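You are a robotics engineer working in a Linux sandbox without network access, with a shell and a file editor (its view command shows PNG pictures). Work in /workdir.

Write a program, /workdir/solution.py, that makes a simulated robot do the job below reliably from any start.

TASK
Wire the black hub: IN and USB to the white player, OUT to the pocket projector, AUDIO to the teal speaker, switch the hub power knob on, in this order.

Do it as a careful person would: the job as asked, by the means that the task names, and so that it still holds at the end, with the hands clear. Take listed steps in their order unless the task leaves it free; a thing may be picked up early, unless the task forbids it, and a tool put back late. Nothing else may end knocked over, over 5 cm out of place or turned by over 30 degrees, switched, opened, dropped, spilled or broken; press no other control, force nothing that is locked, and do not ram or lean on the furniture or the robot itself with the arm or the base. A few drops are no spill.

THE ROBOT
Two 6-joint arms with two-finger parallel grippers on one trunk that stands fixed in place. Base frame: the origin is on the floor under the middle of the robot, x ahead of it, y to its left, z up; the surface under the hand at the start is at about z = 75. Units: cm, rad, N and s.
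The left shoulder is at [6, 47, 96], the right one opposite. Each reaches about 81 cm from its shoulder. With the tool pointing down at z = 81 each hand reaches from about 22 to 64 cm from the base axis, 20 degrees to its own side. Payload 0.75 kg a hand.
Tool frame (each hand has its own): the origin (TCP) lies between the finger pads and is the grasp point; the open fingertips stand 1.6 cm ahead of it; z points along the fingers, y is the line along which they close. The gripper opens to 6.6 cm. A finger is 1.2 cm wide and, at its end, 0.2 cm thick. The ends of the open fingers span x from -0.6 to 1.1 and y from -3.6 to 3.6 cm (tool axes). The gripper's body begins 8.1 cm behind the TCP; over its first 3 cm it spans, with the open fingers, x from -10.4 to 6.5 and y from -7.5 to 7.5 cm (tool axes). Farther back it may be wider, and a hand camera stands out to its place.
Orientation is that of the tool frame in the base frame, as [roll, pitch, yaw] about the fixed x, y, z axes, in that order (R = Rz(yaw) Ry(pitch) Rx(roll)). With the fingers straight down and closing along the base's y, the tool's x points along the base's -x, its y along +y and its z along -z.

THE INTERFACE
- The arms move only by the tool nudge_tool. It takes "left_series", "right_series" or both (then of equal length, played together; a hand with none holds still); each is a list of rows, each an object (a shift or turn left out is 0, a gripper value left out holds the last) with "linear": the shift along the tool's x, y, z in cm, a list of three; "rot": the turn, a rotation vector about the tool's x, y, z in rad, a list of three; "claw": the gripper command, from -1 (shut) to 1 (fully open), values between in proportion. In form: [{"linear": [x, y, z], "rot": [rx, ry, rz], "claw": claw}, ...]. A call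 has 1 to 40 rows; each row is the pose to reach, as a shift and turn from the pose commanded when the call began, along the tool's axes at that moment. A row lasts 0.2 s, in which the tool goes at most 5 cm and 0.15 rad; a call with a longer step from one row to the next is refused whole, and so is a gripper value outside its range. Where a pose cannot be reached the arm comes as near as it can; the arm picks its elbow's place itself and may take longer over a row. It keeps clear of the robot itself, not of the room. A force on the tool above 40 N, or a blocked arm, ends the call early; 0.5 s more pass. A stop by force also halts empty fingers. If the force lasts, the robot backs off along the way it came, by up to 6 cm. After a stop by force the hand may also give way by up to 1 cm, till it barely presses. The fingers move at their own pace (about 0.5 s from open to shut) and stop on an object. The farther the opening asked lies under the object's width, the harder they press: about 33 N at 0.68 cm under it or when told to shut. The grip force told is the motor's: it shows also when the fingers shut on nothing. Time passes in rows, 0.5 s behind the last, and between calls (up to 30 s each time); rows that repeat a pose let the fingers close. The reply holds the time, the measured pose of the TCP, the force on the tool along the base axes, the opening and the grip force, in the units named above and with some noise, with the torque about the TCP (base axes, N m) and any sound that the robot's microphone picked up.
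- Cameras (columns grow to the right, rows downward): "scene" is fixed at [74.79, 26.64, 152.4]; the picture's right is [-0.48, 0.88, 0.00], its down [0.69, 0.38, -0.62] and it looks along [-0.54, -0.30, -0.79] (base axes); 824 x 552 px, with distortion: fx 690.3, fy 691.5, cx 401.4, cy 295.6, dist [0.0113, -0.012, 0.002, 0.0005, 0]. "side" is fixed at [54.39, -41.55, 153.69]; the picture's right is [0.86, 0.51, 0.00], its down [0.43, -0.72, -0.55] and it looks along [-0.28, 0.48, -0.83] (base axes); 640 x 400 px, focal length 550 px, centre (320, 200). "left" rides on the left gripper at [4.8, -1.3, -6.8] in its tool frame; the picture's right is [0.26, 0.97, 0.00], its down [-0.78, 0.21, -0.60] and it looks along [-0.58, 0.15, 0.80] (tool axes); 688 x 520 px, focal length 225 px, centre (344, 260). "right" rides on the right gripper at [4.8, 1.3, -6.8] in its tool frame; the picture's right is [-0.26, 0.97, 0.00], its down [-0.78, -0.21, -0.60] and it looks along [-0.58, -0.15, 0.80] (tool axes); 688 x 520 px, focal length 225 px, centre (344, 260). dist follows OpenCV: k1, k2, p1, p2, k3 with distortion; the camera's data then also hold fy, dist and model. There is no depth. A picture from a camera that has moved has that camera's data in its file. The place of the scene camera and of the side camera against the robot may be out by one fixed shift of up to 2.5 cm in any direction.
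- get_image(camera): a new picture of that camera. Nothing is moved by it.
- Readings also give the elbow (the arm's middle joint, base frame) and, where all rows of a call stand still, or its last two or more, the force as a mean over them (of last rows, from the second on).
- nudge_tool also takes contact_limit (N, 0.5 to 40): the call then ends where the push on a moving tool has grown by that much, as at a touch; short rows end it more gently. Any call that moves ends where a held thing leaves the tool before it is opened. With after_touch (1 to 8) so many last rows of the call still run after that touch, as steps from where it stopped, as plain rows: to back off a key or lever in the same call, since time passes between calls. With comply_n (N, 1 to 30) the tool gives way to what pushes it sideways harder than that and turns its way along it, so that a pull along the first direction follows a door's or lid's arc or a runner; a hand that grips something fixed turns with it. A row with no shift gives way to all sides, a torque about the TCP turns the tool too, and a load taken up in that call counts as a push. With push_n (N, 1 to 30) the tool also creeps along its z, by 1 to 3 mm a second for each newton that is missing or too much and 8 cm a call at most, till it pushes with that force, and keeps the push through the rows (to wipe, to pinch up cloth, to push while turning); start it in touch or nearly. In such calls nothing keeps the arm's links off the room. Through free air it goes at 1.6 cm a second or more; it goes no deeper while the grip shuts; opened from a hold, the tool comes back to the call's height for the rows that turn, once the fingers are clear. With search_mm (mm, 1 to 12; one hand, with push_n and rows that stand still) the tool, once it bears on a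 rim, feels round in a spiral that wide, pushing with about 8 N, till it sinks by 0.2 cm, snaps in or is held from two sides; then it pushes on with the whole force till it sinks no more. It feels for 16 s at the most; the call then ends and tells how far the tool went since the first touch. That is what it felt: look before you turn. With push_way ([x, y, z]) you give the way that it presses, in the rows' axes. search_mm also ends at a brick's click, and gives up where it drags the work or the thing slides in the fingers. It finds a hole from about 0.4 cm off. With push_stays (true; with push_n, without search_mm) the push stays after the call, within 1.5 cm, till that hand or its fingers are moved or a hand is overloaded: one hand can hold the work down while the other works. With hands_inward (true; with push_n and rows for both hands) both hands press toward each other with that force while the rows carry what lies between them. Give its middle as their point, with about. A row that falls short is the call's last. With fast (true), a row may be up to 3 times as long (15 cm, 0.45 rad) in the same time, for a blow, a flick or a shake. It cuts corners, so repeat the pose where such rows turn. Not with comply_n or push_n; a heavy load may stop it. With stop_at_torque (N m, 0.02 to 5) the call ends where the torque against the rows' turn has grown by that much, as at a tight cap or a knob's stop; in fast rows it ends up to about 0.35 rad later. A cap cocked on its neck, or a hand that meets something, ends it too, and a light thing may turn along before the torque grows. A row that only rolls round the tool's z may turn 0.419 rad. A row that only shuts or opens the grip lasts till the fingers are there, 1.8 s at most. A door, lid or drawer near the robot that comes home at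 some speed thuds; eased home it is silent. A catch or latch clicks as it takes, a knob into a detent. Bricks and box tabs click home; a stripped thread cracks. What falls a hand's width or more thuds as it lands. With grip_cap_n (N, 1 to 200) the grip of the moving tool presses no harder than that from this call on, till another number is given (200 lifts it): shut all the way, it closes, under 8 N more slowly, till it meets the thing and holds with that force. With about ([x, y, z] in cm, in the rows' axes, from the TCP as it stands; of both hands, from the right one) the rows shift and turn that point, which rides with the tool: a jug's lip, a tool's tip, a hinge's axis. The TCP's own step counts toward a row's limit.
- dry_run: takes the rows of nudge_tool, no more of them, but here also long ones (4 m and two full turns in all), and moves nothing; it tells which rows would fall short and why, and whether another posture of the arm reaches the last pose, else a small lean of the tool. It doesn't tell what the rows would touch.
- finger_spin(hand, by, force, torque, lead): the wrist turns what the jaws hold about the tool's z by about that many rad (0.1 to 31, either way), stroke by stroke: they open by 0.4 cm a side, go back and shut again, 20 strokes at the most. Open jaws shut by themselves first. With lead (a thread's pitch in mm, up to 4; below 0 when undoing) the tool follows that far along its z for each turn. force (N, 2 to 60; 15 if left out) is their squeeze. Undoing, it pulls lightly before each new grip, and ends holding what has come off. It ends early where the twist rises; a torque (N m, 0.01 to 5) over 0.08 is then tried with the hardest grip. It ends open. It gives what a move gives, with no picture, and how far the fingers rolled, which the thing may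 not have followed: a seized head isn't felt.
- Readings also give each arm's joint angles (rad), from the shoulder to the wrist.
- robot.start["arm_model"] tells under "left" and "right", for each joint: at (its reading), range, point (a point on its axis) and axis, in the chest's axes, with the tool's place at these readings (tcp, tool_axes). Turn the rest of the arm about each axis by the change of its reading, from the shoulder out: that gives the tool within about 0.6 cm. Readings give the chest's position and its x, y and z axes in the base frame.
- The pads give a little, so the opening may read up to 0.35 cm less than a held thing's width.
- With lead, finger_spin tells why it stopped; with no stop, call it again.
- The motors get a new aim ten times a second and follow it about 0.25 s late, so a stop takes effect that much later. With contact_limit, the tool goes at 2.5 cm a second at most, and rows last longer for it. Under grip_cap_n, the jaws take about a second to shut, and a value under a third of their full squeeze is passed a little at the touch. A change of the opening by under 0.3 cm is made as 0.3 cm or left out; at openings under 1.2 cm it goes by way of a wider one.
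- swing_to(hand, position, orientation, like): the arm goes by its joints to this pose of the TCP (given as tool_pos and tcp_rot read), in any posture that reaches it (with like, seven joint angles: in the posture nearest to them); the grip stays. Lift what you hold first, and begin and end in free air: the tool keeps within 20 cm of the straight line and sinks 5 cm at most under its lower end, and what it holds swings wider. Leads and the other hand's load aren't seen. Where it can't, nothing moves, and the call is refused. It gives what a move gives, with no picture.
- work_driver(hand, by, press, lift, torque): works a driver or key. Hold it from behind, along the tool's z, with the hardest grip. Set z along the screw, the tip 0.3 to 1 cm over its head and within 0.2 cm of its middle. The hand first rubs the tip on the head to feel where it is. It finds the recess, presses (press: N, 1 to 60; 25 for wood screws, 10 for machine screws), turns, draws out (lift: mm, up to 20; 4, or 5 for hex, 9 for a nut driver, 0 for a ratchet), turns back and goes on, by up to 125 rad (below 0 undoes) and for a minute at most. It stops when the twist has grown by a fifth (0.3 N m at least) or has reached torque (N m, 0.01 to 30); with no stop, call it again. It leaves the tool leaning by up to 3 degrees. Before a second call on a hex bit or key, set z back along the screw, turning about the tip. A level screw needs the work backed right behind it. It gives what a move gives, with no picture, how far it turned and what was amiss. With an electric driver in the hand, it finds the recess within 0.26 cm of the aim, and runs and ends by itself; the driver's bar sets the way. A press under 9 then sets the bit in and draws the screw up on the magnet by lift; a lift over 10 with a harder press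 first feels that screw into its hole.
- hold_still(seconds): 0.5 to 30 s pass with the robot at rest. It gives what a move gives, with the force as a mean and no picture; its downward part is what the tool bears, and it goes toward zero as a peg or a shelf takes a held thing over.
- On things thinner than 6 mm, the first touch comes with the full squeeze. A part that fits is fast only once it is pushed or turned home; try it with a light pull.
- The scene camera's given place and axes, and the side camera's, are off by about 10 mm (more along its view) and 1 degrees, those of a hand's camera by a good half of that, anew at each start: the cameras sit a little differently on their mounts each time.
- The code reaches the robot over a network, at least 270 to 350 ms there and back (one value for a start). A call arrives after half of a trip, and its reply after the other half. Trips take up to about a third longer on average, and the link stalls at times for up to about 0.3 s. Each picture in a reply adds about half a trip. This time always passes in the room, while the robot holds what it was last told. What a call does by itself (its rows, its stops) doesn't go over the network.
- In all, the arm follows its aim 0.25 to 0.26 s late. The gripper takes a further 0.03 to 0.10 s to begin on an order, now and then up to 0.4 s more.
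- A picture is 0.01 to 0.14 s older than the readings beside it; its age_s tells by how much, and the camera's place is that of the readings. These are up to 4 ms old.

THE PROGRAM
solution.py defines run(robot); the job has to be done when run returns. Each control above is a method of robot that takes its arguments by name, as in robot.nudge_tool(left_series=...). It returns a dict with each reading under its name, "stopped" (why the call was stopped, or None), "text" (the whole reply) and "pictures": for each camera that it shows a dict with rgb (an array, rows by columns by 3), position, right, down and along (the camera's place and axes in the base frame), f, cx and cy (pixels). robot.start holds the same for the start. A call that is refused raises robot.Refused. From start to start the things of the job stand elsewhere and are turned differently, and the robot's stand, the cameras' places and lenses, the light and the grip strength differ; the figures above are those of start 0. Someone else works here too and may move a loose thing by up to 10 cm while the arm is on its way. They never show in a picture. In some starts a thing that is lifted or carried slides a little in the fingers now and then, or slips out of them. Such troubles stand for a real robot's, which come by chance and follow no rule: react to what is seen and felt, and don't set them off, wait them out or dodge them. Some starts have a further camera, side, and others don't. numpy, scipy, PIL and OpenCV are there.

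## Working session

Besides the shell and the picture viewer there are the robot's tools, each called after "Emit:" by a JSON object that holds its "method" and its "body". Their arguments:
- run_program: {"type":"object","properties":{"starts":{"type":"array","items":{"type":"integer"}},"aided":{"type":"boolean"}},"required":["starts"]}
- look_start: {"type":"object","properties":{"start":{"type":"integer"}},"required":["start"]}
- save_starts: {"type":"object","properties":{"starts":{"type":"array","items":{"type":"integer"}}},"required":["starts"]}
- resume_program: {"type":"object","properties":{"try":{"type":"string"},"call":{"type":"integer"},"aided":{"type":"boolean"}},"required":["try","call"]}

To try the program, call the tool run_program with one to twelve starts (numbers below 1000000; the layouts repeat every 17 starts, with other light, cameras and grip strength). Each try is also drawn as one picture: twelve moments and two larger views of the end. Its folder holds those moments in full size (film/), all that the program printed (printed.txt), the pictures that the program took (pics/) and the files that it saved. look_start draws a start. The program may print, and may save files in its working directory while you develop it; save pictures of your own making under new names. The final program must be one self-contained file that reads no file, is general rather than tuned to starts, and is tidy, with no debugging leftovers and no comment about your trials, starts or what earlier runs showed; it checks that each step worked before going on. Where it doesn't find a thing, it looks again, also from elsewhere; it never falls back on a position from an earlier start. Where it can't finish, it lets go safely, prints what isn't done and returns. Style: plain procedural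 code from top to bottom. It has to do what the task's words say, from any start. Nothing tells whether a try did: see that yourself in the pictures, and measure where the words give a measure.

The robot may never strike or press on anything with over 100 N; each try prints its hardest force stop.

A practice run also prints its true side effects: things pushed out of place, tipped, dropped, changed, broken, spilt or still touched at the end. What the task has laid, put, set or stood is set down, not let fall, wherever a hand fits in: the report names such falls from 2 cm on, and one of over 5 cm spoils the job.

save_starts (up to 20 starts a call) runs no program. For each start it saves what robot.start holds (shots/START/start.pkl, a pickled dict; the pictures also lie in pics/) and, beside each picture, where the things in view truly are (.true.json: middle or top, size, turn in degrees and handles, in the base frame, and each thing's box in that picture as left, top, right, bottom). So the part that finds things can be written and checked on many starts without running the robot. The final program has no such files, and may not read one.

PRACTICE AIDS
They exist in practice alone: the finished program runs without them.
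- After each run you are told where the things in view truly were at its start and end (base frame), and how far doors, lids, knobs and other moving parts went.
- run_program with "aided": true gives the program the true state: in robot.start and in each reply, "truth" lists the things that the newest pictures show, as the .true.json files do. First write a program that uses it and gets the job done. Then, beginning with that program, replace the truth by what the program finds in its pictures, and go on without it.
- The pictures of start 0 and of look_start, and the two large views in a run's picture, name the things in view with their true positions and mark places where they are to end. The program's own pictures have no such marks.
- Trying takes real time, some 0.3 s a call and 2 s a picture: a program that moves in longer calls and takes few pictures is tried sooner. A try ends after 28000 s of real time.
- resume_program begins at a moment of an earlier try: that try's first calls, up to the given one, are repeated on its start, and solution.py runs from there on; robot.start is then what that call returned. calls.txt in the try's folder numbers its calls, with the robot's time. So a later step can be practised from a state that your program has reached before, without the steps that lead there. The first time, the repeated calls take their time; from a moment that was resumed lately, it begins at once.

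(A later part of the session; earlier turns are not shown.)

```bash
cd /workdir; grep -hE "ASTRAY|COLLAPSED|DRAWOUT|BEHIND|SHOVE|MISS|PINCH" runs/043_start*/notes.txt -H | sed -E 's/runs.043_start//; s/.notes.txt//' | cut -c1-130; grep -h ASIDE runs/043_start*/notes.txt | awk '{d=$4-$5; if(d<0)d=-d; if(d>0.15)n++; t++} END{print n" of "t" grips shifted by over 1 mm"}'; grep -B14 "MISS" runs/043_start355/notes.txt | grep -vE "register| off |place" | cut -c1-160
```

```text
353:248 414s ASTRAY right [-0.27 -0.19 -1.11] 0
354:270 466s MISS blue the plug has slid in the fingers
355:283 472s MISS blue the fingers closed to 0.00 cm
355:344 582s MISS blue the plug is not between the fingers
355:499 834s SHOVE speaker AUDIO 0.10
355:505 844s BEHIND 1.00 right [25 0] False 0.59
362:438 723s SHOVE speaker AUDIO 0.26
362:444 733s BEHIND 1.00 right [25 0] False 0.59
366:97 169s MISS red the plug has turned in the fingers
366:421 693s SHOVE speaker AUDIO 0.45
366:427 703s BEHIND 1.00 right [25 0] False 0.57
30 of 104 grips shifted by over 1 mm
274 453s PLAN blue hub OUT direct left [35 0] 2.00 False ([-13.51 -21.77 0.61] rpy [-0 -0 -96] 0.91)
277 464s near ([-13.54 -22.09 0.66] rpy [-0 -1 -96] 0.91) moved [-0.03 -0.33 0.05] || est-true [0.14 -0.25 0.02] yaw 264 tilt 90
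277 464s ASIDE 0.30 0.14
278 467s glide 2.20 [-0.11 0.21 -0.4] [0 0 0]
279 468s glide 1.20 [0.31 0.03 0.05] [0.04 -0.08 0.16]
280 469s glide 0.50 [0.44 0.14 0.58] [-0.15 -0.1 0.13]
281 471s glide 0 [0.72 -0.14 0.97] [-0.41 -0.18 -0.22]
282 471s down ([-13.13 -22.93 0.68] rpy [0 -1 -95] 0.96) moved [0.41 -0.83 0.02] || est-true [0.21 -0.18 0.06] yaw 266 tilt 90
283 472s MISS blue the fingers closed to 0.00 cm
--
337 567s PLAN blue projector VIDEO direct right [25 24.19] 2.50 False ([-14.84 -17.01 0.57] rpy [41 -0 -69] 0.76 RAISED)
339 576s near ([-14.66 -17.73 0.74] rpy [33 -2 -69] 1.00 RAISED) moved [0.18 -0.72 0.17] || est-true [0.4 -0.2 -0.33] yaw -68 tilt 90
339 576s near ([-14.77 -17.57 0.62] rpy [-0 -0 -69] 0.67) moved [0.08 -0.56 0.02] || est-true [0.32 -0.03 -0.39] yaw -68 tilt 90
339 576s ASIDE 0.55 0.11
340 578s glide 2.20 [0.1 0.04 0.07] [0 0 0]
341 580s glide 1.20 [0.03 0.04 -0.02] [-0.04 -0.01 -0.03]
342 581s glide 0.50 [0.04 0.03 0.07] [-0.05 -0.04 -0.02]
343 582s glide 0 [-0.02 0.09 0.2] [-0.08 -0.06 -0.06]
344 582s down ([-14.66 -17.73 0.74] rpy [33 -2 -69] 0.00 RAISED) moved [0 0 0] || est-true [-2.1 -3.1 -0.13] yaw -29 tilt 90
344 582s MISS blue the plug is not between the fingers
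```

```bash
cd /workdir && python3 fin.py; cmp solution.py final_v3.py && echo same; wc -l solution.py; python3 -m py_compile solution.py && echo ok
```

```text
unused top set()
rings UNDEFINED {'sections'}
unread fields set()
1470 lines; longest 120
same
1469 solution.py
ok
```

Emit:
{"method": "run_program", "body": {"starts": [380,381,382,383,384,385,386,387,388,389,390,391]}}

```text
start 380: the program ran to its end; ended at 674 s after 431 calls; force stops 0; side effects: none; picture: runs/044_start380/film.png
truly, at the start (base frame, cm): red video lead middle [36.4, 1.0, 75.4]; red video plug middle [42.9, 11.6, 75.6], turned -13.0 degrees; red video plug middle [37.7, 14.6, 75.6], turned -14.0 degrees; white power lead middle [38.2, 24.7, 75.3]; white power plug middle [45.1, 35.9, 75.5], turned -18.0 degrees; white power plug middle [41.1, 37.2, 75.5], turned -18.0 degrees; blue video lead middle [38.8, -4.8, 75.4]; blue video plug middle [40.4, -17.6, 75.6], turned 177.0 degrees; blue video plug middle [36.5, -17.6, 75.6], turned 180.0 degrees; green audio lead middle [30.7, -17.9, 75.3]; green audio plug middle [36.6, -29.7, 75.6], turned -163.0 degrees; green audio plug middle [32.6, -31.0, 75.6], turned -163.0 degrees; hub power knob middle [52.0, 4.0, 82.0], turned to 0.0 degrees (shut 0.0, open 90.0); video lead plug middle [62.0, -7.0, 75.5], turned 0.0 degrees
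truly, at the end (base frame, cm): red video lead middle [35.4, 10.6, 77.6]; red video plug middle [45.0, 20.3, 79.6], turned -89.0 degrees; red video plug middle [45.0, 6.6, 79.6], turned -93.0 degrees; white power lead middle [34.1, 18.0, 77.6]; white power plug middle [45.0, 25.7, 79.6], turned -90.0 degrees; white power plug middle [45.0, 11.5, 79.6], turned -90.0 degrees; blue video lead middle [36.6, -1.7, 77.8]; blue video plug middle [45.0, -13.5, 79.6], turned -90.0 degrees; blue video plug middle [45.0, 1.4, 79.6], turned -89.0 degrees; green audio lead middle [35.8, -14.9, 77.6]; green audio plug middle [45.3, -26.5, 79.6], turned -90.0 degrees; green audio plug middle [45.3, -3.5, 79.6], turned -89.0 degrees; hub power knob middle [52.0, 4.0, 82.0], turned to 90.0 degrees (shut 0.0, open 90.0); purple swab tube middle [32.5, 57.5, 78.7], turned -90.0 degrees; green lens brush middle [32.5, 68.2, 79.4], turned -90.0 degrees; yellow cloth middle [45.9, 65.7, 76.6], its own corners [[45.9, 75.2, 75.1], [40.9, 67.6, 75.1], [41.4, 59.1, 76.1], [53.3, 69.7, 75.3]], 32% lying open
truly, parts that move: hub power knob turns from 0 (shut) to 90 (open) degrees: 0 at the start, 0 to 90 on the way, 90 at the end; focus ring turns from 0 (shut) to 120 (open) degrees: 20 at the start, 20 to 20 on the way, 20 at the end

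start 381: the program ran to its end; ended at 715 s after 459 calls; force stops 0; side effects: none; picture: runs/044_start381/film.png
truly, at the start (base frame, cm): red video lead middle [35.0, 1.6, 75.3]; red video plug middle [41.7, 12.7, 75.6], turned -22.0 degrees; red video plug middle [37.8, 14.3, 75.6], turned -22.0 degrees; white power lead middle [26.7, 15.7, 75.3]; white power plug middle [32.6, 27.2, 75.5], turned -18.0 degrees; white power plug middle [28.6, 28.5, 75.5], turned -18.0 degrees; blue video lead middle [41.8, -8.0, 75.3]; blue video plug middle [42.4, -21.1, 75.6], turned 169.0 degrees; blue video plug middle [38.3, -20.3, 75.6], turned 169.0 degrees; green audio lead middle [38.5, -16.1, 75.5]; green audio plug middle [35.0, -28.5, 75.6], turned 157.0 degrees; green audio plug middle [31.1, -26.8, 75.6], turned 157.0 degrees; hub power knob middle [52.0, 4.0, 82.0], turned to 0.0 degrees (shut 0.0, open 90.0); video lead plug middle [62.0, -7.0, 75.5], turned 0.0 degrees
truly, at the end (base frame, cm): red video lead middle [33.8, 13.9, 78.2]; red video plug middle [45.0, 20.3, 79.6], turned -90.0 degrees; red video plug middle [45.0, 6.5, 79.6], turned -90.0 degrees; white power lead middle [33.7, 17.3, 77.6]; white power plug middle [45.0, 25.7, 79.6], turned -90.0 degrees; white power plug middle [45.0, 11.5, 79.6], turned -89.0 degrees; blue video lead middle [35.1, -6.4, 77.5]; blue video plug middle [45.0, -13.5, 79.6], turned -91.0 degrees; blue video plug middle [45.0, 1.5, 79.6], turned -89.0 degrees; green audio lead middle [36.2, -12.9, 77.9]; green audio plug middle [45.3, -26.5, 79.6], turned -90.0 degrees; green audio plug middle [45.3, -3.5, 79.6], turned -90.0 degrees; hub power knob middle [52.0, 4.0, 82.0], turned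 to 90.0 degrees (shut 0.0, open 90.0)
truly, parts that move: hub power knob turns from 0 (shut) to 90 (open) degrees: 0 at the start, 0 to 90 on the way, 90 at the end; focus ring turns from 0 (shut) to 120 (open) degrees: 20 at the start, 20 to 20 on the way, 20 at the end

start 382: the program ran to its end; ended at 731 s after 469 calls; force stops 0; side effects: none; picture: runs/044_start382/film.png
truly, at the start (base frame, cm): red video lead middle [40.6, 17.0, 75.3]; red video plug middle [42.7, 29.8, 75.6], turned 0.0 degrees; red video plug middle [38.5, 29.8, 75.6], turned 0.0 degrees; white power lead middle [33.0, 15.6, 75.3]; white power plug middle [33.6, 28.6, 75.5], turned 7.0 degrees; white power plug middle [29.4, 28.1, 75.5], turned 7.0 degrees; blue video lead middle [41.3, -4.2, 75.3]; blue video plug middle [40.9, -17.2, 75.6], turned 169.0 degrees; blue video plug middle [36.8, -16.4, 75.6], turned 169.0 degrees; green audio lead middle [32.6, -16.4, 75.3]; green audio plug middle [37.1, -29.0, 75.6], turned -174.0 degrees; green audio plug middle [32.9, -29.4, 75.6], turned -174.0 degrees; hub power knob middle [52.0, 4.0, 82.0], turned to 0.0 degrees (shut 0.0, open 90.0)
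truly, at the end (base frame, cm): red video lead middle [32.8, 13.1, 77.3]; red video plug middle [45.0, 6.5, 79.6], turned -90.0 degrees; red video plug middle [45.0, 20.3, 79.6], turned -90.0 degrees; white power lead middle [32.9, 18.4, 77.4]; white power plug middle [45.0, 11.5, 79.6], turned -90.0 degrees; white power plug middle [45.0, 25.7, 79.7], turned -90.0 degrees; blue video lead middle [34.1, -6.0, 77.5]; blue video plug middle [45.0, -13.5, 79.6], turned -90.0 degrees; blue video plug middle [45.0, 1.4, 79.6], turned -89.0 degrees; green audio lead middle [35.8, -14.9, 77.7]; green audio plug middle [45.3, -26.5, 79.6], turned -90.0 degrees; green audio plug middle [45.3, -3.5, 79.6], turned -89.0 degrees; hub power knob middle [52.0, 4.0, 82.0], turned to 90.0 degrees (shut 0.0, open 90.0); purple swab tube middle [32.5, 57.5, 78.7], turned -90.0 degrees; blue spray bottle middle [29.5, 63.0, 79.1], turned -90.0 degrees; green lens brush middle [32.5, 68.2, 79.4], turned -90.0 degrees
truly, parts that move: hub power knob turns from 0 (shut) to 90 (open) degrees: 0 at the start, 0 to 90 on the way, 90 at the end; top desk pedestal drawer slides from 0 (shut) to 455 (open) mm: 0 at the start, 0 to 0 on the way, 0 at the end

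start 383: the program ran to its end; ended at 752 s after 439 calls; force stops 0; side effects: none; picture: runs/044_start383/film.png
truly, at the start (base frame, cm): red video lead middle [38.3, 11.4, 75.4]; red video plug middle [42.0, 23.9, 75.6], turned -7.0 degrees; red video plug middle [37.8, 24.4, 75.6], turned -7.0 degrees; white power lead middle [43.5, 24.1, 77.8]; white power plug middle [41.3, 36.6, 75.5], turned 31.0 degrees; white power plug middle [37.7, 34.4, 75.5], turned 31.0 degrees; blue video lead middle [39.8, -2.3, 75.4]; blue video plug middle [40.8, -15.3, 75.6], turned 175.0 degrees; blue video plug middle [36.7, -14.9, 75.6], turned 174.0 degrees; green audio lead middle [29.6, 2.1, 75.3]; green audio plug middle [30.9, -11.1, 75.6], turned 177.0 degrees; green audio plug middle [26.7, -10.8, 75.6], turned 177.0 degrees; hub power knob middle [52.0, 9.0, 82.0], turned to 0.0 degrees (shut 0.0, open 90.0); video lead plug middle [62.0, -2.1, 75.5], turned 0.0 degrees
truly, at the end (base frame, cm): red video lead middle [35.4, 15.6, 77.5]; red video plug middle [45.0, 25.2, 79.6], turned -89.0 degrees; red video plug middle [45.0, 11.6, 79.6], turned -91.0 degrees; white power lead middle [35.7, 20.7, 77.6]; white power plug middle [45.0, 30.7, 79.6], turned -89.0 degrees; white power plug middle [45.0, 16.5, 79.6], turned -90.0 degrees; blue video lead middle [35.9, 2.6, 77.9]; blue video plug middle [45.0, -8.5, 79.6], turned -91.0 degrees; blue video plug middle [45.0, 6.4, 79.6], turned -89.0 degrees; green audio lead middle [35.7, -10.0, 77.6]; green audio plug middle [45.3, -21.5, 79.6], turned -90.0 degrees; green audio plug middle [45.3, 1.5, 79.6], turned -90.0 degrees; hub power knob middle [52.0, 9.0, 82.0], turned to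 90.0 degrees (shut 0.0, open 90.0); purple swab tube middle [32.5, 62.5, 78.7], turned -90.0 degrees; blue spray bottle middle [29.5, 68.0, 79.1], turned -90.0 degrees
truly, parts that move: hub power knob turns from 0 (shut) to 90 (open) degrees: 0 at the start, 0 to 90 on the way, 90 at the end

start 384: the program ran to its end; ended at 709 s after 430 calls; force stops 0; side effects: none; picture: runs/044_start384/film.png
truly, at the start (base frame, cm): red video lead middle [41.9, 10.8, 75.3]; red video plug middle [42.3, 23.8, 75.6], turned 8.0 degrees; red video plug middle [38.1, 23.2, 75.6], turned 8.0 degrees; white power lead middle [34.6, 19.5, 75.3]; white power plug middle [35.6, 32.6, 75.5], turned 9.0 degrees; white power plug middle [31.4, 31.9, 75.5], turned 9.0 degrees; blue video lead middle [39.7, -7.0, 75.3]; blue video plug middle [41.2, -20.1, 75.6], turned 166.0 degrees; blue video plug middle [37.1, -19.1, 75.6], turned 166.0 degrees; green audio lead middle [24.6, -9.8, 74.8]; green audio plug middle [31.7, -20.8, 75.6], turned -155.0 degrees; green audio plug middle [27.9, -22.6, 75.6], turned -155.0 degrees; hub power knob middle [52.0, 4.0, 82.0], turned to 0.0 degrees (shut 0.0, open 90.0); video lead plug middle [62.0, -7.0, 75.5], turned 0.0 degrees
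truly, at the end (base frame, cm): red video lead middle [40.5, 8.9, 78.0]; red video plug middle [45.0, 6.5, 79.6], turned -90.0 degrees; red video plug middle [45.0, 20.3, 79.6], turned -90.0 degrees; white power lead middle [33.9, 18.4, 77.5]; white power plug middle [45.0, 25.7, 79.6], turned -90.0 degrees; white power plug middle [45.0, 11.5, 79.6], turned -90.0 degrees; blue video lead middle [34.0, -5.6, 77.3]; blue video plug middle [45.0, -13.5, 79.6], turned -90.0 degrees; blue video plug middle [45.0, 1.5, 79.6], turned -89.0 degrees; green audio lead middle [35.7, -14.9, 77.6]; green audio plug middle [45.2, -26.5, 79.6], turned -90.0 degrees; green audio plug middle [45.3, -3.5, 79.6], turned -89.0 degrees; hub power knob middle [52.0, 4.0, 82.0], turned to 90.0 degrees (shut 0.0, open 90.0); purple swab tube middle [32.5, 57.5, 78.7], turned -90.0 degrees; blue spray bottle middle [29.5, 63.0, 79.1], turned -90.0 degrees; green lens brush middle [32.5, 68.2, 79.4], turned -90.0 degrees
truly, parts that move: hub power knob turns from 0 (shut) to 90 (open) degrees: 0 at the start, 0 to 90 on the way, 90 at the end

start 385: the program ran to its end; ended at 685 s after 412 calls; force stops 0; side effects: none; picture: runs/044_start385/film.png
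truly, at the start (base frame, cm): red video lead middle [37.9, -2.1, 75.4]; red video plug middle [42.5, 9.7, 75.6], turned -9.0 degrees; red video plug middle [38.1, 11.2, 75.6], turned -10.0 degrees; white power lead middle [38.6, 17.2, 75.3]; white power plug middle [42.8, 29.5, 75.5], turned -10.0 degrees; white power plug middle [38.6, 30.3, 75.5], turned -10.0 degrees; blue video lead middle [39.5, -12.1, 75.4]; blue video plug middle [41.3, -25.0, 75.6], turned 176.0 degrees; blue video plug middle [36.9, -24.7, 75.6], turned 179.0 degrees; green audio lead middle [36.9, -21.9, 75.4]; green audio plug middle [36.8, -35.2, 75.6], turned 170.0 degrees; green audio plug middle [32.7, -34.3, 75.6], turned 171.0 degrees; hub power knob middle [52.0, -1.0, 82.0], turned to 0.0 degrees (shut 0.0, open 90.0)
truly, at the end (base frame, cm): red video lead middle [34.0, 4.5, 77.4]; red video plug middle [45.0, 1.5, 79.6], turned -89.0 degrees; red video plug middle [45.0, 15.3, 79.6], turned -89.0 degrees; white power lead middle [32.8, 13.5, 77.4]; white power plug middle [45.0, 6.5, 79.6], turned -90.0 degrees; white power plug middle [45.0, 20.7, 79.6], turned -90.0 degrees; blue video lead middle [35.3, -8.7, 77.8]; blue video plug middle [45.0, -18.5, 79.6], turned -91.0 degrees; blue video plug middle [45.0, -3.5, 79.6], turned -89.0 degrees; green audio lead middle [34.2, -17.8, 78.4]; green audio plug middle [45.3, -8.5, 79.6], turned -90.0 degrees; green audio plug middle [45.3, -31.5, 79.6], turned -90.0 degrees; hub power knob middle [52.0, -1.0, 82.0], turned to 90.0 degrees (shut 0.0, open 90.0); purple swab tube middle [32.5, 52.5, 78.7], turned -90.0 degrees; yellow cloth middle [45.9, 60.7, 76.6], its own corners [[45.9, 70.2, 75.1], [40.9, 62.6, 75.1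], [41.4, 54.1, 76.1], [53.3, 64.7, 75.3]], 32% lying open
truly, parts that move: hub power knob turns from 0 (shut) to 90 (open) degrees: 0 at the start, 0 to 90 on the way, 90 at the end; top desk pedestal drawer slides from 0 (shut) to 455 (open) mm: 0 at the start, 0 to 0 on the way, 0 at the end

start 386: the program ran to its end; ended at 729 s after 426 calls; force stops 0; side effects: none; picture: runs/044_start386/film.png
truly, at the start (base frame, cm): red video lead middle [42.5, 16.2, 75.3]; red video plug middle [41.9, 29.4, 75.6], turned 17.0 degrees; red video plug middle [37.9, 28.1, 75.6], turned 17.0 degrees; white power lead middle [30.1, 10.7, 75.3]; white power plug middle [33.4, 23.3, 75.5], turned -5.0 degrees; white power plug middle [29.2, 23.6, 75.5], turned -5.0 degrees; blue video lead middle [40.0, -11.3, 75.3]; blue video plug middle [42.7, -24.0, 75.6], turned -178.0 degrees; blue video plug middle [38.5, -24.2, 75.6], turned -178.0 degrees; green audio lead middle [25.2, -11.8, 75.1]; green audio plug middle [32.8, -22.6, 75.6], turned -154.0 degrees; green audio plug middle [29.0, -24.4, 75.6], turned -154.0 degrees; hub power knob middle [52.0, 4.0, 82.0], turned to 0.0 degrees (shut 0.0, open 90.0); video lead plug middle [62.0, -7.0, 75.5], turned 0.0 degrees
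truly, at the end (base frame, cm): red video lead middle [33.1, 15.7, 77.7]; red video plug middle [45.0, 6.5, 79.6], turned -91.0 degrees; red video plug middle [45.0, 20.3, 79.6], turned -90.0 degrees; white power lead middle [33.8, 17.9, 77.8]; white power plug middle [45.0, 25.7, 79.6], turned -90.0 degrees; white power plug middle [45.0, 11.5, 79.6], turned -90.0 degrees; blue video lead middle [33.9, -6.1, 77.5]; blue video plug middle [45.0, -13.5, 79.6], turned -90.0 degrees; blue video plug middle [45.0, 1.5, 79.6], turned -89.0 degrees; green audio lead middle [34.8, -15.3, 78.1]; green audio plug middle [45.3, -26.5, 79.6], turned 81.0 degrees; green audio plug middle [45.3, -3.5, 79.6], turned -90.0 degrees; hub power knob middle [52.0, 4.0, 82.0], turned to 90.0 degrees (shut 0.0, open 90.0)
truly, parts that move: hub power knob turns from 0 (shut) to 90 (open) degrees: 0 at the start, 0 to 90 on the way, 90 at the end; focus ring turns from 0 (shut) to 120 (open) degrees: 20 at the start, 20 to 20 on the way, 20 at the end

start 387: the program ran to its end; ended at 720 s after 452 calls; force stops 0; side effects: none; picture: runs/044_start387/film.png
truly, at the start (base frame, cm): red video lead middle [39.2, 7.2, 75.3]; red video plug middle [42.7, 19.7, 75.6], turned -6.0 degrees; red video plug middle [38.5, 20.2, 75.6], turned -6.0 degrees; white power lead middle [33.8, 16.6, 75.3]; white power plug middle [39.8, 28.4, 75.5], turned -9.0 degrees; white power plug middle [35.6, 29.0, 75.5], turned -9.0 degrees; blue video lead middle [38.7, -16.3, 75.3]; blue video plug middle [41.8, -28.9, 75.6], turned -176.0 degrees; blue video plug middle [37.6, -29.2, 75.6], turned -176.0 degrees; green audio lead middle [27.5, -13.2, 75.3]; green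 audio plug middle [30.7, -26.0, 75.6], turned -175.0 degrees; green audio plug middle [26.6, -26.3, 75.6], turned -175.0 degrees; hub power knob middle [52.0, 4.0, 82.0], turned to 0.0 degrees (shut 0.0, open 90.0); video lead plug middle [62.0, -7.1, 75.5], turned 0.0 degrees
truly, at the end (base frame, cm): red video lead middle [33.8, 13.3, 77.5]; red video plug middle [45.0, 20.3, 79.6], turned -90.0 degrees; red video plug middle [45.0, 6.5, 79.6], turned -90.0 degrees; white power lead middle [33.9, 18.9, 77.5]; white power plug middle [45.1, 25.7, 79.6], turned -90.0 degrees; white power plug middle [45.0, 11.5, 79.6], turned -90.0 degrees; blue video lead middle [34.4, -6.7, 77.5]; blue video plug middle [45.0, -13.5, 79.6], turned -90.0 degrees; blue video plug middle [45.0, 1.5, 79.6], turned -89.0 degrees; green audio lead middle [35.6, -13.7, 77.5]; green audio plug middle [45.3, -26.5, 79.6], turned -90.0 degrees; green audio plug middle [45.3, -3.5, 79.6], turned -90.0 degrees; hub power knob middle [52.0, 4.0, 82.0], turned to 90.0 degrees (shut 0.0, open 90.0); purple swab tube middle [32.5, 57.5, 78.7], turned -90.0 degrees; yellow cloth middle [45.9, 65.7, 76.6], its own corners [[45.9, 75.2, 75.1], [40.9, 67.6, 75.1], [41.4, 59.1, 76.1], [53.4, 69.7, 75.3]], 32% lying open
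truly, parts that move: hub power knob turns from 0 (shut) to 90 (open) degrees: 0 at the start, 0 to 90 on the way, 90 at the end; top desk pedestal drawer slides from 0 (shut) to 455 (open) mm: 0 at the start, 0 to 0 on the way, 0 at the end

start 388: the program ran to its end; ended at 812 s after 473 calls; force stops 0; side effects: none; picture: runs/044_start388/film.png
truly, at the start (base frame, cm): red video lead middle [46.7, -6.7, 75.4]; red video plug middle [45.5, 6.1, 75.6], turned 19.0 degrees; red video plug middle [40.5, 4.9, 75.6], turned 27.0 degrees; white power lead middle [39.6, 16.1, 75.3]; white power plug middle [45.2, 27.8, 75.5], turned -17.0 degrees; white power plug middle [41.2, 29.0, 75.5], turned -17.0 degrees; blue video lead middle [45.9, -11.3, 75.5]; blue video plug middle [47.0, -24.8, 75.6], turned 164.0 degrees; blue video plug middle [41.0, -23.0, 75.6], turned 178.0 degrees; green audio lead middle [39.9, -25.7, 75.3]; green audio plug middle [47.1, -36.2, 75.6], turned 165.0 degrees; green audio plug middle [43.0, -35.1, 75.6], turned 165.0 degrees; hub power knob middle [57.0, -1.0, 82.0], turned to 0.0 degrees (shut 0.0, open 90.0); video lead plug middle [67.0, -12.0, 75.5], turned 0.0 degrees
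truly, at the end (base frame, cm): red video lead middle [38.7, 5.3, 77.5]; red video plug middle [50.0, 1.5, 79.6], turned -91.0 degrees; red video plug middle [50.0, 15.3, 79.6], turned -90.0 degrees; white power lead middle [38.8, 13.6, 77.6]; white power plug middle [50.0, 20.7, 79.6], turned -90.0 degrees; white power plug middle [50.0, 6.5, 79.6], turned -91.0 degrees; blue video lead middle [41.1, -7.3, 78.3]; blue video plug middle [50.0, -3.5, 79.6], turned -90.0 degrees; blue video plug middle [50.0, -18.5, 79.6], turned -91.0 degrees; green audio lead middle [41.4, -19.9, 77.9]; green audio plug middle [50.3, -31.5, 79.7], turned -91.0 degrees; green audio plug middle [50.3, -8.5, 79.6], turned -90.0 degrees; hub power knob middle [57.0, -1.0, 82.0], turned to 90.0 degrees (shut 0.0, open 90.0)
truly, parts that move: hub power knob turns from 0 (shut) to 90 (open) degrees: 0 at the start, 0 to 90 on the way, 90 at the end; top desk pedestal drawer slides from 0 (shut) to 455 (open) mm: 0 at the start, 0 to 0 on the way, 0 at the end; focus ring turns from 0 (shut) to 120 (open) degrees: 20 at the start, 20 to 20 on the way, 20 at the end

start 389: the program ran to its end; ended at 995 s after 599 calls; force stops 0; side effects: none; picture: runs/044_start389/film.png
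truly, at the start (base frame, cm): red video lead middle [46.9, 6.7, 75.7]; red video plug middle [47.4, 20.4, 75.6], turned 5.0 degrees; red video plug middle [41.4, 18.1, 75.6], turned 10.0 degrees; white power lead middle [45.3, 26.7, 75.3]; white power plug middle [44.0, 39.6, 75.5], turned 15.0 degrees; white power plug middle [40.0, 38.5, 75.5], turned 15.0 degrees; blue video lead middle [47.4, -5.1, 75.3]; blue video plug middle [47.5, -18.0, 75.6], turned 164.0 degrees; blue video plug middle [43.1, -17.5, 75.6], turned 172.0 degrees; green audio lead middle [34.5, -11.2, 75.3]; green audio plug middle [39.0, -23.7, 75.6], turned -169.0 degrees; green audio plug middle [34.9, -24.4, 75.6], turned -169.0 degrees; hub power knob middle [57.0, 9.0, 82.0], turned to 0.0 degrees (shut 0.0, open 90.0)
truly, at the end (base frame, cm): red video lead middle [39.4, 17.4, 77.5]; red video plug middle [50.0, 25.3, 79.6], turned -89.0 degrees; red video plug middle [50.0, 11.5, 79.6], turned -90.0 degrees; white power lead middle [44.4, 19.4, 77.4]; white power plug middle [50.0, 30.7, 79.6], turned -89.0 degrees; white power plug middle [50.0, 16.5, 79.6], turned -91.0 degrees; blue video lead middle [39.3, -1.3, 77.3]; blue video plug middle [50.0, -8.5, 79.6], turned -90.0 degrees; blue video plug middle [50.0, 6.5, 79.6], turned -89.0 degrees; green audio lead middle [40.7, -9.8, 77.7]; green audio plug middle [50.3, -21.5, 79.6], turned -91.0 degrees; green audio plug middle [50.3, 1.5, 79.6], turned -89.0 degrees; hub power knob middle [57.0, 9.0, 82.0], turned to 90.0 degrees (shut 0.0, open 90.0)
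truly, parts that move: hub power knob turns from 0 (shut) to 90 (open) degrees: 0 at the start, 0 to 90 on the way, 90 at the end; focus ring turns from 0 (shut) to 120 (open) degrees: 20 at the start, 20 to 20 on the way, 20 at the end
hub OUT: the fingers closed to 0.00 cm

start 390: the program ran to its end; ended at 682 s after 421 calls; force stops 0; side effects: none; picture: runs/044_start390/film.png
truly, at the start (base frame, cm): red video lead middle [33.5, 9.6, 75.3]; red video plug middle [41.5, 19.8, 75.6], turned -29.0 degrees; red video plug middle [37.8, 21.8, 75.6], turned -29.0 degrees; white power lead middle [24.8, 15.0, 75.2]; white power plug middle [32.1, 25.7, 75.5], turned -25.0 degrees; white power plug middle [28.3, 27.5, 75.5], turned -25.0 degrees; blue video lead middle [37.4, -18.0, 75.3]; blue video plug middle [41.1, -30.5, 75.6], turned -173.0 degrees; blue video plug middle [37.0, -31.0, 75.6], turned -173.0 degrees; green audio lead middle [28.1, -11.7, 75.3]; green audio plug middle [34.1, -23.4, 75.6], turned -162.0 degrees; green audio plug middle [30.1, -24.7, 75.6], turned -162.0 degrees; hub power knob middle [52.0, 4.0, 82.0], turned to 0.0 degrees (shut 0.0, open 90.0); video lead plug middle [62.0, -7.0, 75.5], turned 0.0 degrees
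truly, at the end (base frame, cm): red video lead middle [33.8, 14.0, 78.2]; red video plug middle [45.0, 20.3, 79.6], turned -90.0 degrees; red video plug middle [45.0, 6.6, 79.6], turned -91.0 degrees; white power lead middle [33.7, 17.3, 77.6]; white power plug middle [45.0, 25.7, 79.6], turned -90.0 degrees; white power plug middle [45.0, 11.5, 79.6], turned -90.0 degrees; blue video lead middle [34.0, -6.0, 77.6]; blue video plug middle [45.0, -13.5, 79.6], turned -90.0 degrees; blue video plug middle [45.0, 1.4, 79.6], turned -89.0 degrees; green audio lead middle [33.9, -15.0, 77.5]; green audio plug middle [45.3, -3.5, 79.6], turned -90.0 degrees; green audio plug middle [45.3, -26.5, 79.6], turned -90.0 degrees; hub power knob middle [52.0, 4.0, 82.0], turned to 90.0 degrees (shut 0.0, open 90.0)
truly, parts that move: hub power knob turns from 0 (shut) to 90 (open) degrees: 0 at the start, 0 to 90 on the way, 90 at the end; focus ring turns from 0 (shut) to 120 (open) degrees: 20 at the start, 20 to 20 on the way, 20 at the end

start 391: the program ran to its end; ended at 718 s after 430 calls; force stops 0; side effects: none; picture: runs/044_start391/film.png
truly, at the start (base frame, cm): red video lead middle [35.3, 9.6, 75.3]; red video plug middle [42.0, 20.7, 75.6], turned -22.0 degrees; red video plug middle [38.1, 22.3, 75.6], turned -22.0 degrees; white power lead middle [25.7, 12.5, 75.2]; white power plug middle [32.2, 23.8, 75.5], turned -21.0 degrees; white power plug middle [28.2, 25.3, 75.5], turned -21.0 degrees; blue video lead middle [40.1, -4.0, 75.3]; blue video plug middle [43.2, -16.7, 75.6], turned -176.0 degrees; blue video plug middle [39.0, -17.0, 75.6], turned -176.0 degrees; green audio lead middle [26.8, -8.6, 75.3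]; green audio plug middle [33.5, -20.1, 75.6], turned -159.0 degrees; green audio plug middle [29.6, -21.6, 75.6], turned -159.0 degrees; hub power knob middle [52.0, 4.0, 82.0], turned to 0.0 degrees (shut 0.0, open 90.0); video lead plug middle [62.0, -7.0, 75.5], turned 0.0 degrees
truly, at the end (base frame, cm): red video lead middle [33.8, 14.0, 78.2]; red video plug middle [45.0, 20.3, 79.6], turned -90.0 degrees; red video plug middle [45.0, 6.6, 79.6], turned -91.0 degrees; white power lead middle [33.7, 17.3, 77.6]; white power plug middle [45.0, 25.7, 79.6], turned -90.0 degrees; white power plug middle [45.0, 11.5, 79.6], turned -89.0 degrees; blue video lead middle [34.5, -6.4, 77.5]; blue video plug middle [45.0, -13.5, 79.6], turned -92.0 degrees; blue video plug middle [45.0, 1.5, 79.6], turned -90.0 degrees; green audio lead middle [35.6, -13.7, 77.4]; green audio plug middle [45.2, -26.5, 79.6], turned -91.0 degrees; green audio plug middle [45.3, -3.5, 79.6], turned -90.0 degrees; hub power knob middle [52.0, 4.0, 82.0], turned to 90.0 degrees (shut 0.0, open 90.0)
truly, parts that move: hub power knob turns from 0 (shut) to 90 (open) degrees: 0 at the start, 0 to 90 on the way, 90 at the end
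```

View /workdir/runs/044_start386/film.png

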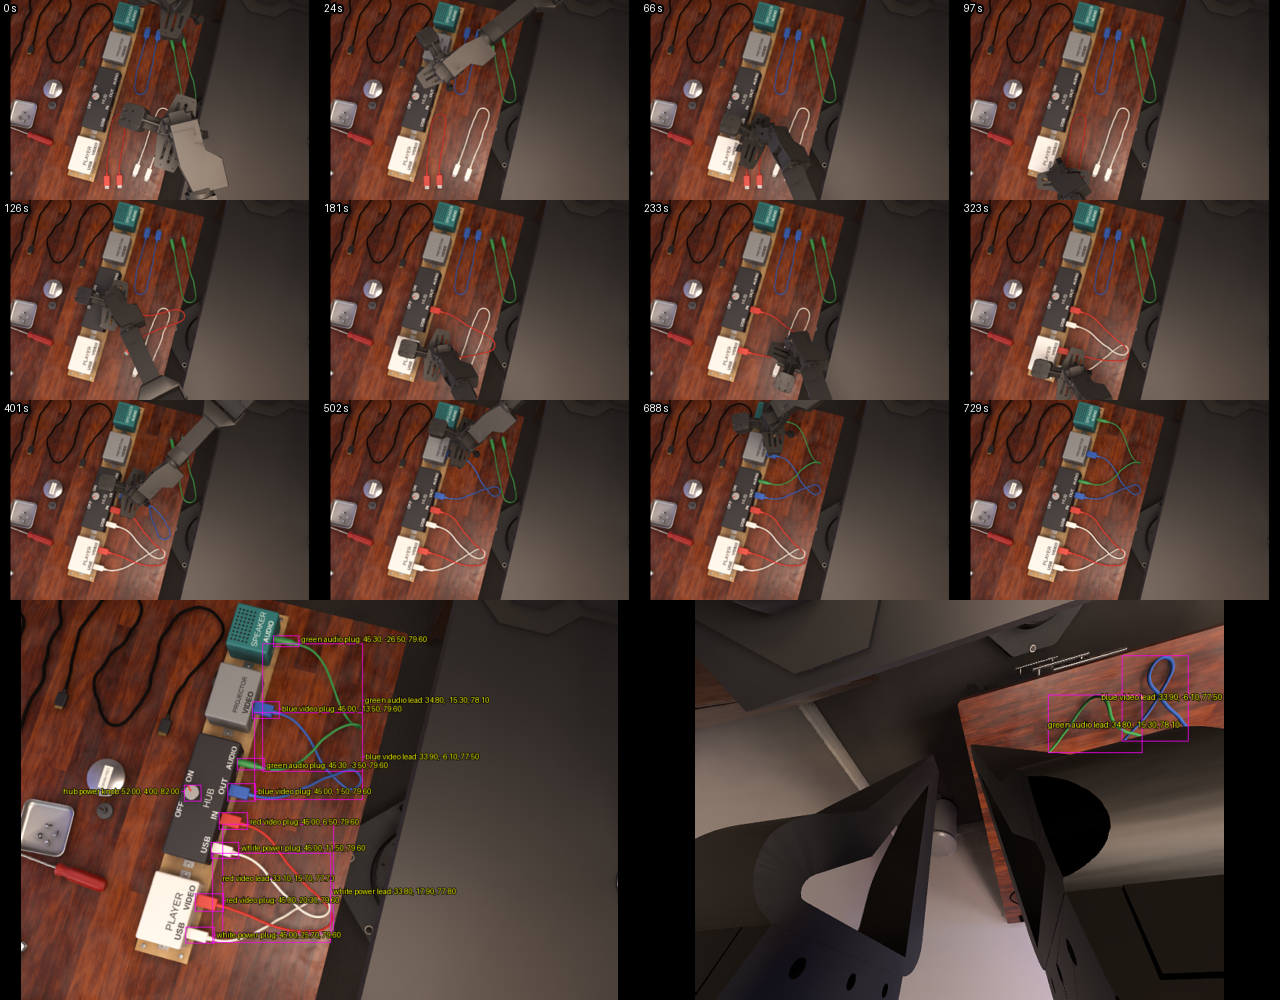

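```bash
cd /workdir; for s in 380 381 382 383 384 385 386 387 388 389 390 391; do echo "== $s"; cat runs/044_start$s/printed.txt; done; ls runs/044_start386 runs/044_start386/film; ls runs/044_start386/pics | tail -30
```

```text
== 380
== 381
== 382
== 383
== 384
== 385
== 386
== 387
== 388
== 389
hub OUT: the fingers closed to 0.00 cm
== 390
== 391
runs/044_start386:
calls.txt
film
film.png
pics
printed.txt
solution.py

runs/044_start386/film:
00_0s.png
01_24s.png
02_66s.png
03_97s.png
04_126s.png
05_181s.png
06_233s.png
07_323s.png
08_401s.png
09_502s.png
10_688s.png
11_729s.png
410_right.json
410_right.png
413_right.json
413_right.png
415_right.json
415_right.png
439_right.json
439_right.png
441_right.json
441_right.png
443_right.json
443_right.png
446_left.json
446_left.png
448_left.json
448_left.png
450_left.json
450_left.png
452_left.json
452_left.png
456_right.json
456_right.png
458_right.json
458_right.png
460_right.json
460_right.png
463_left.json
463_left.png
473_left.json
473_left.png
```

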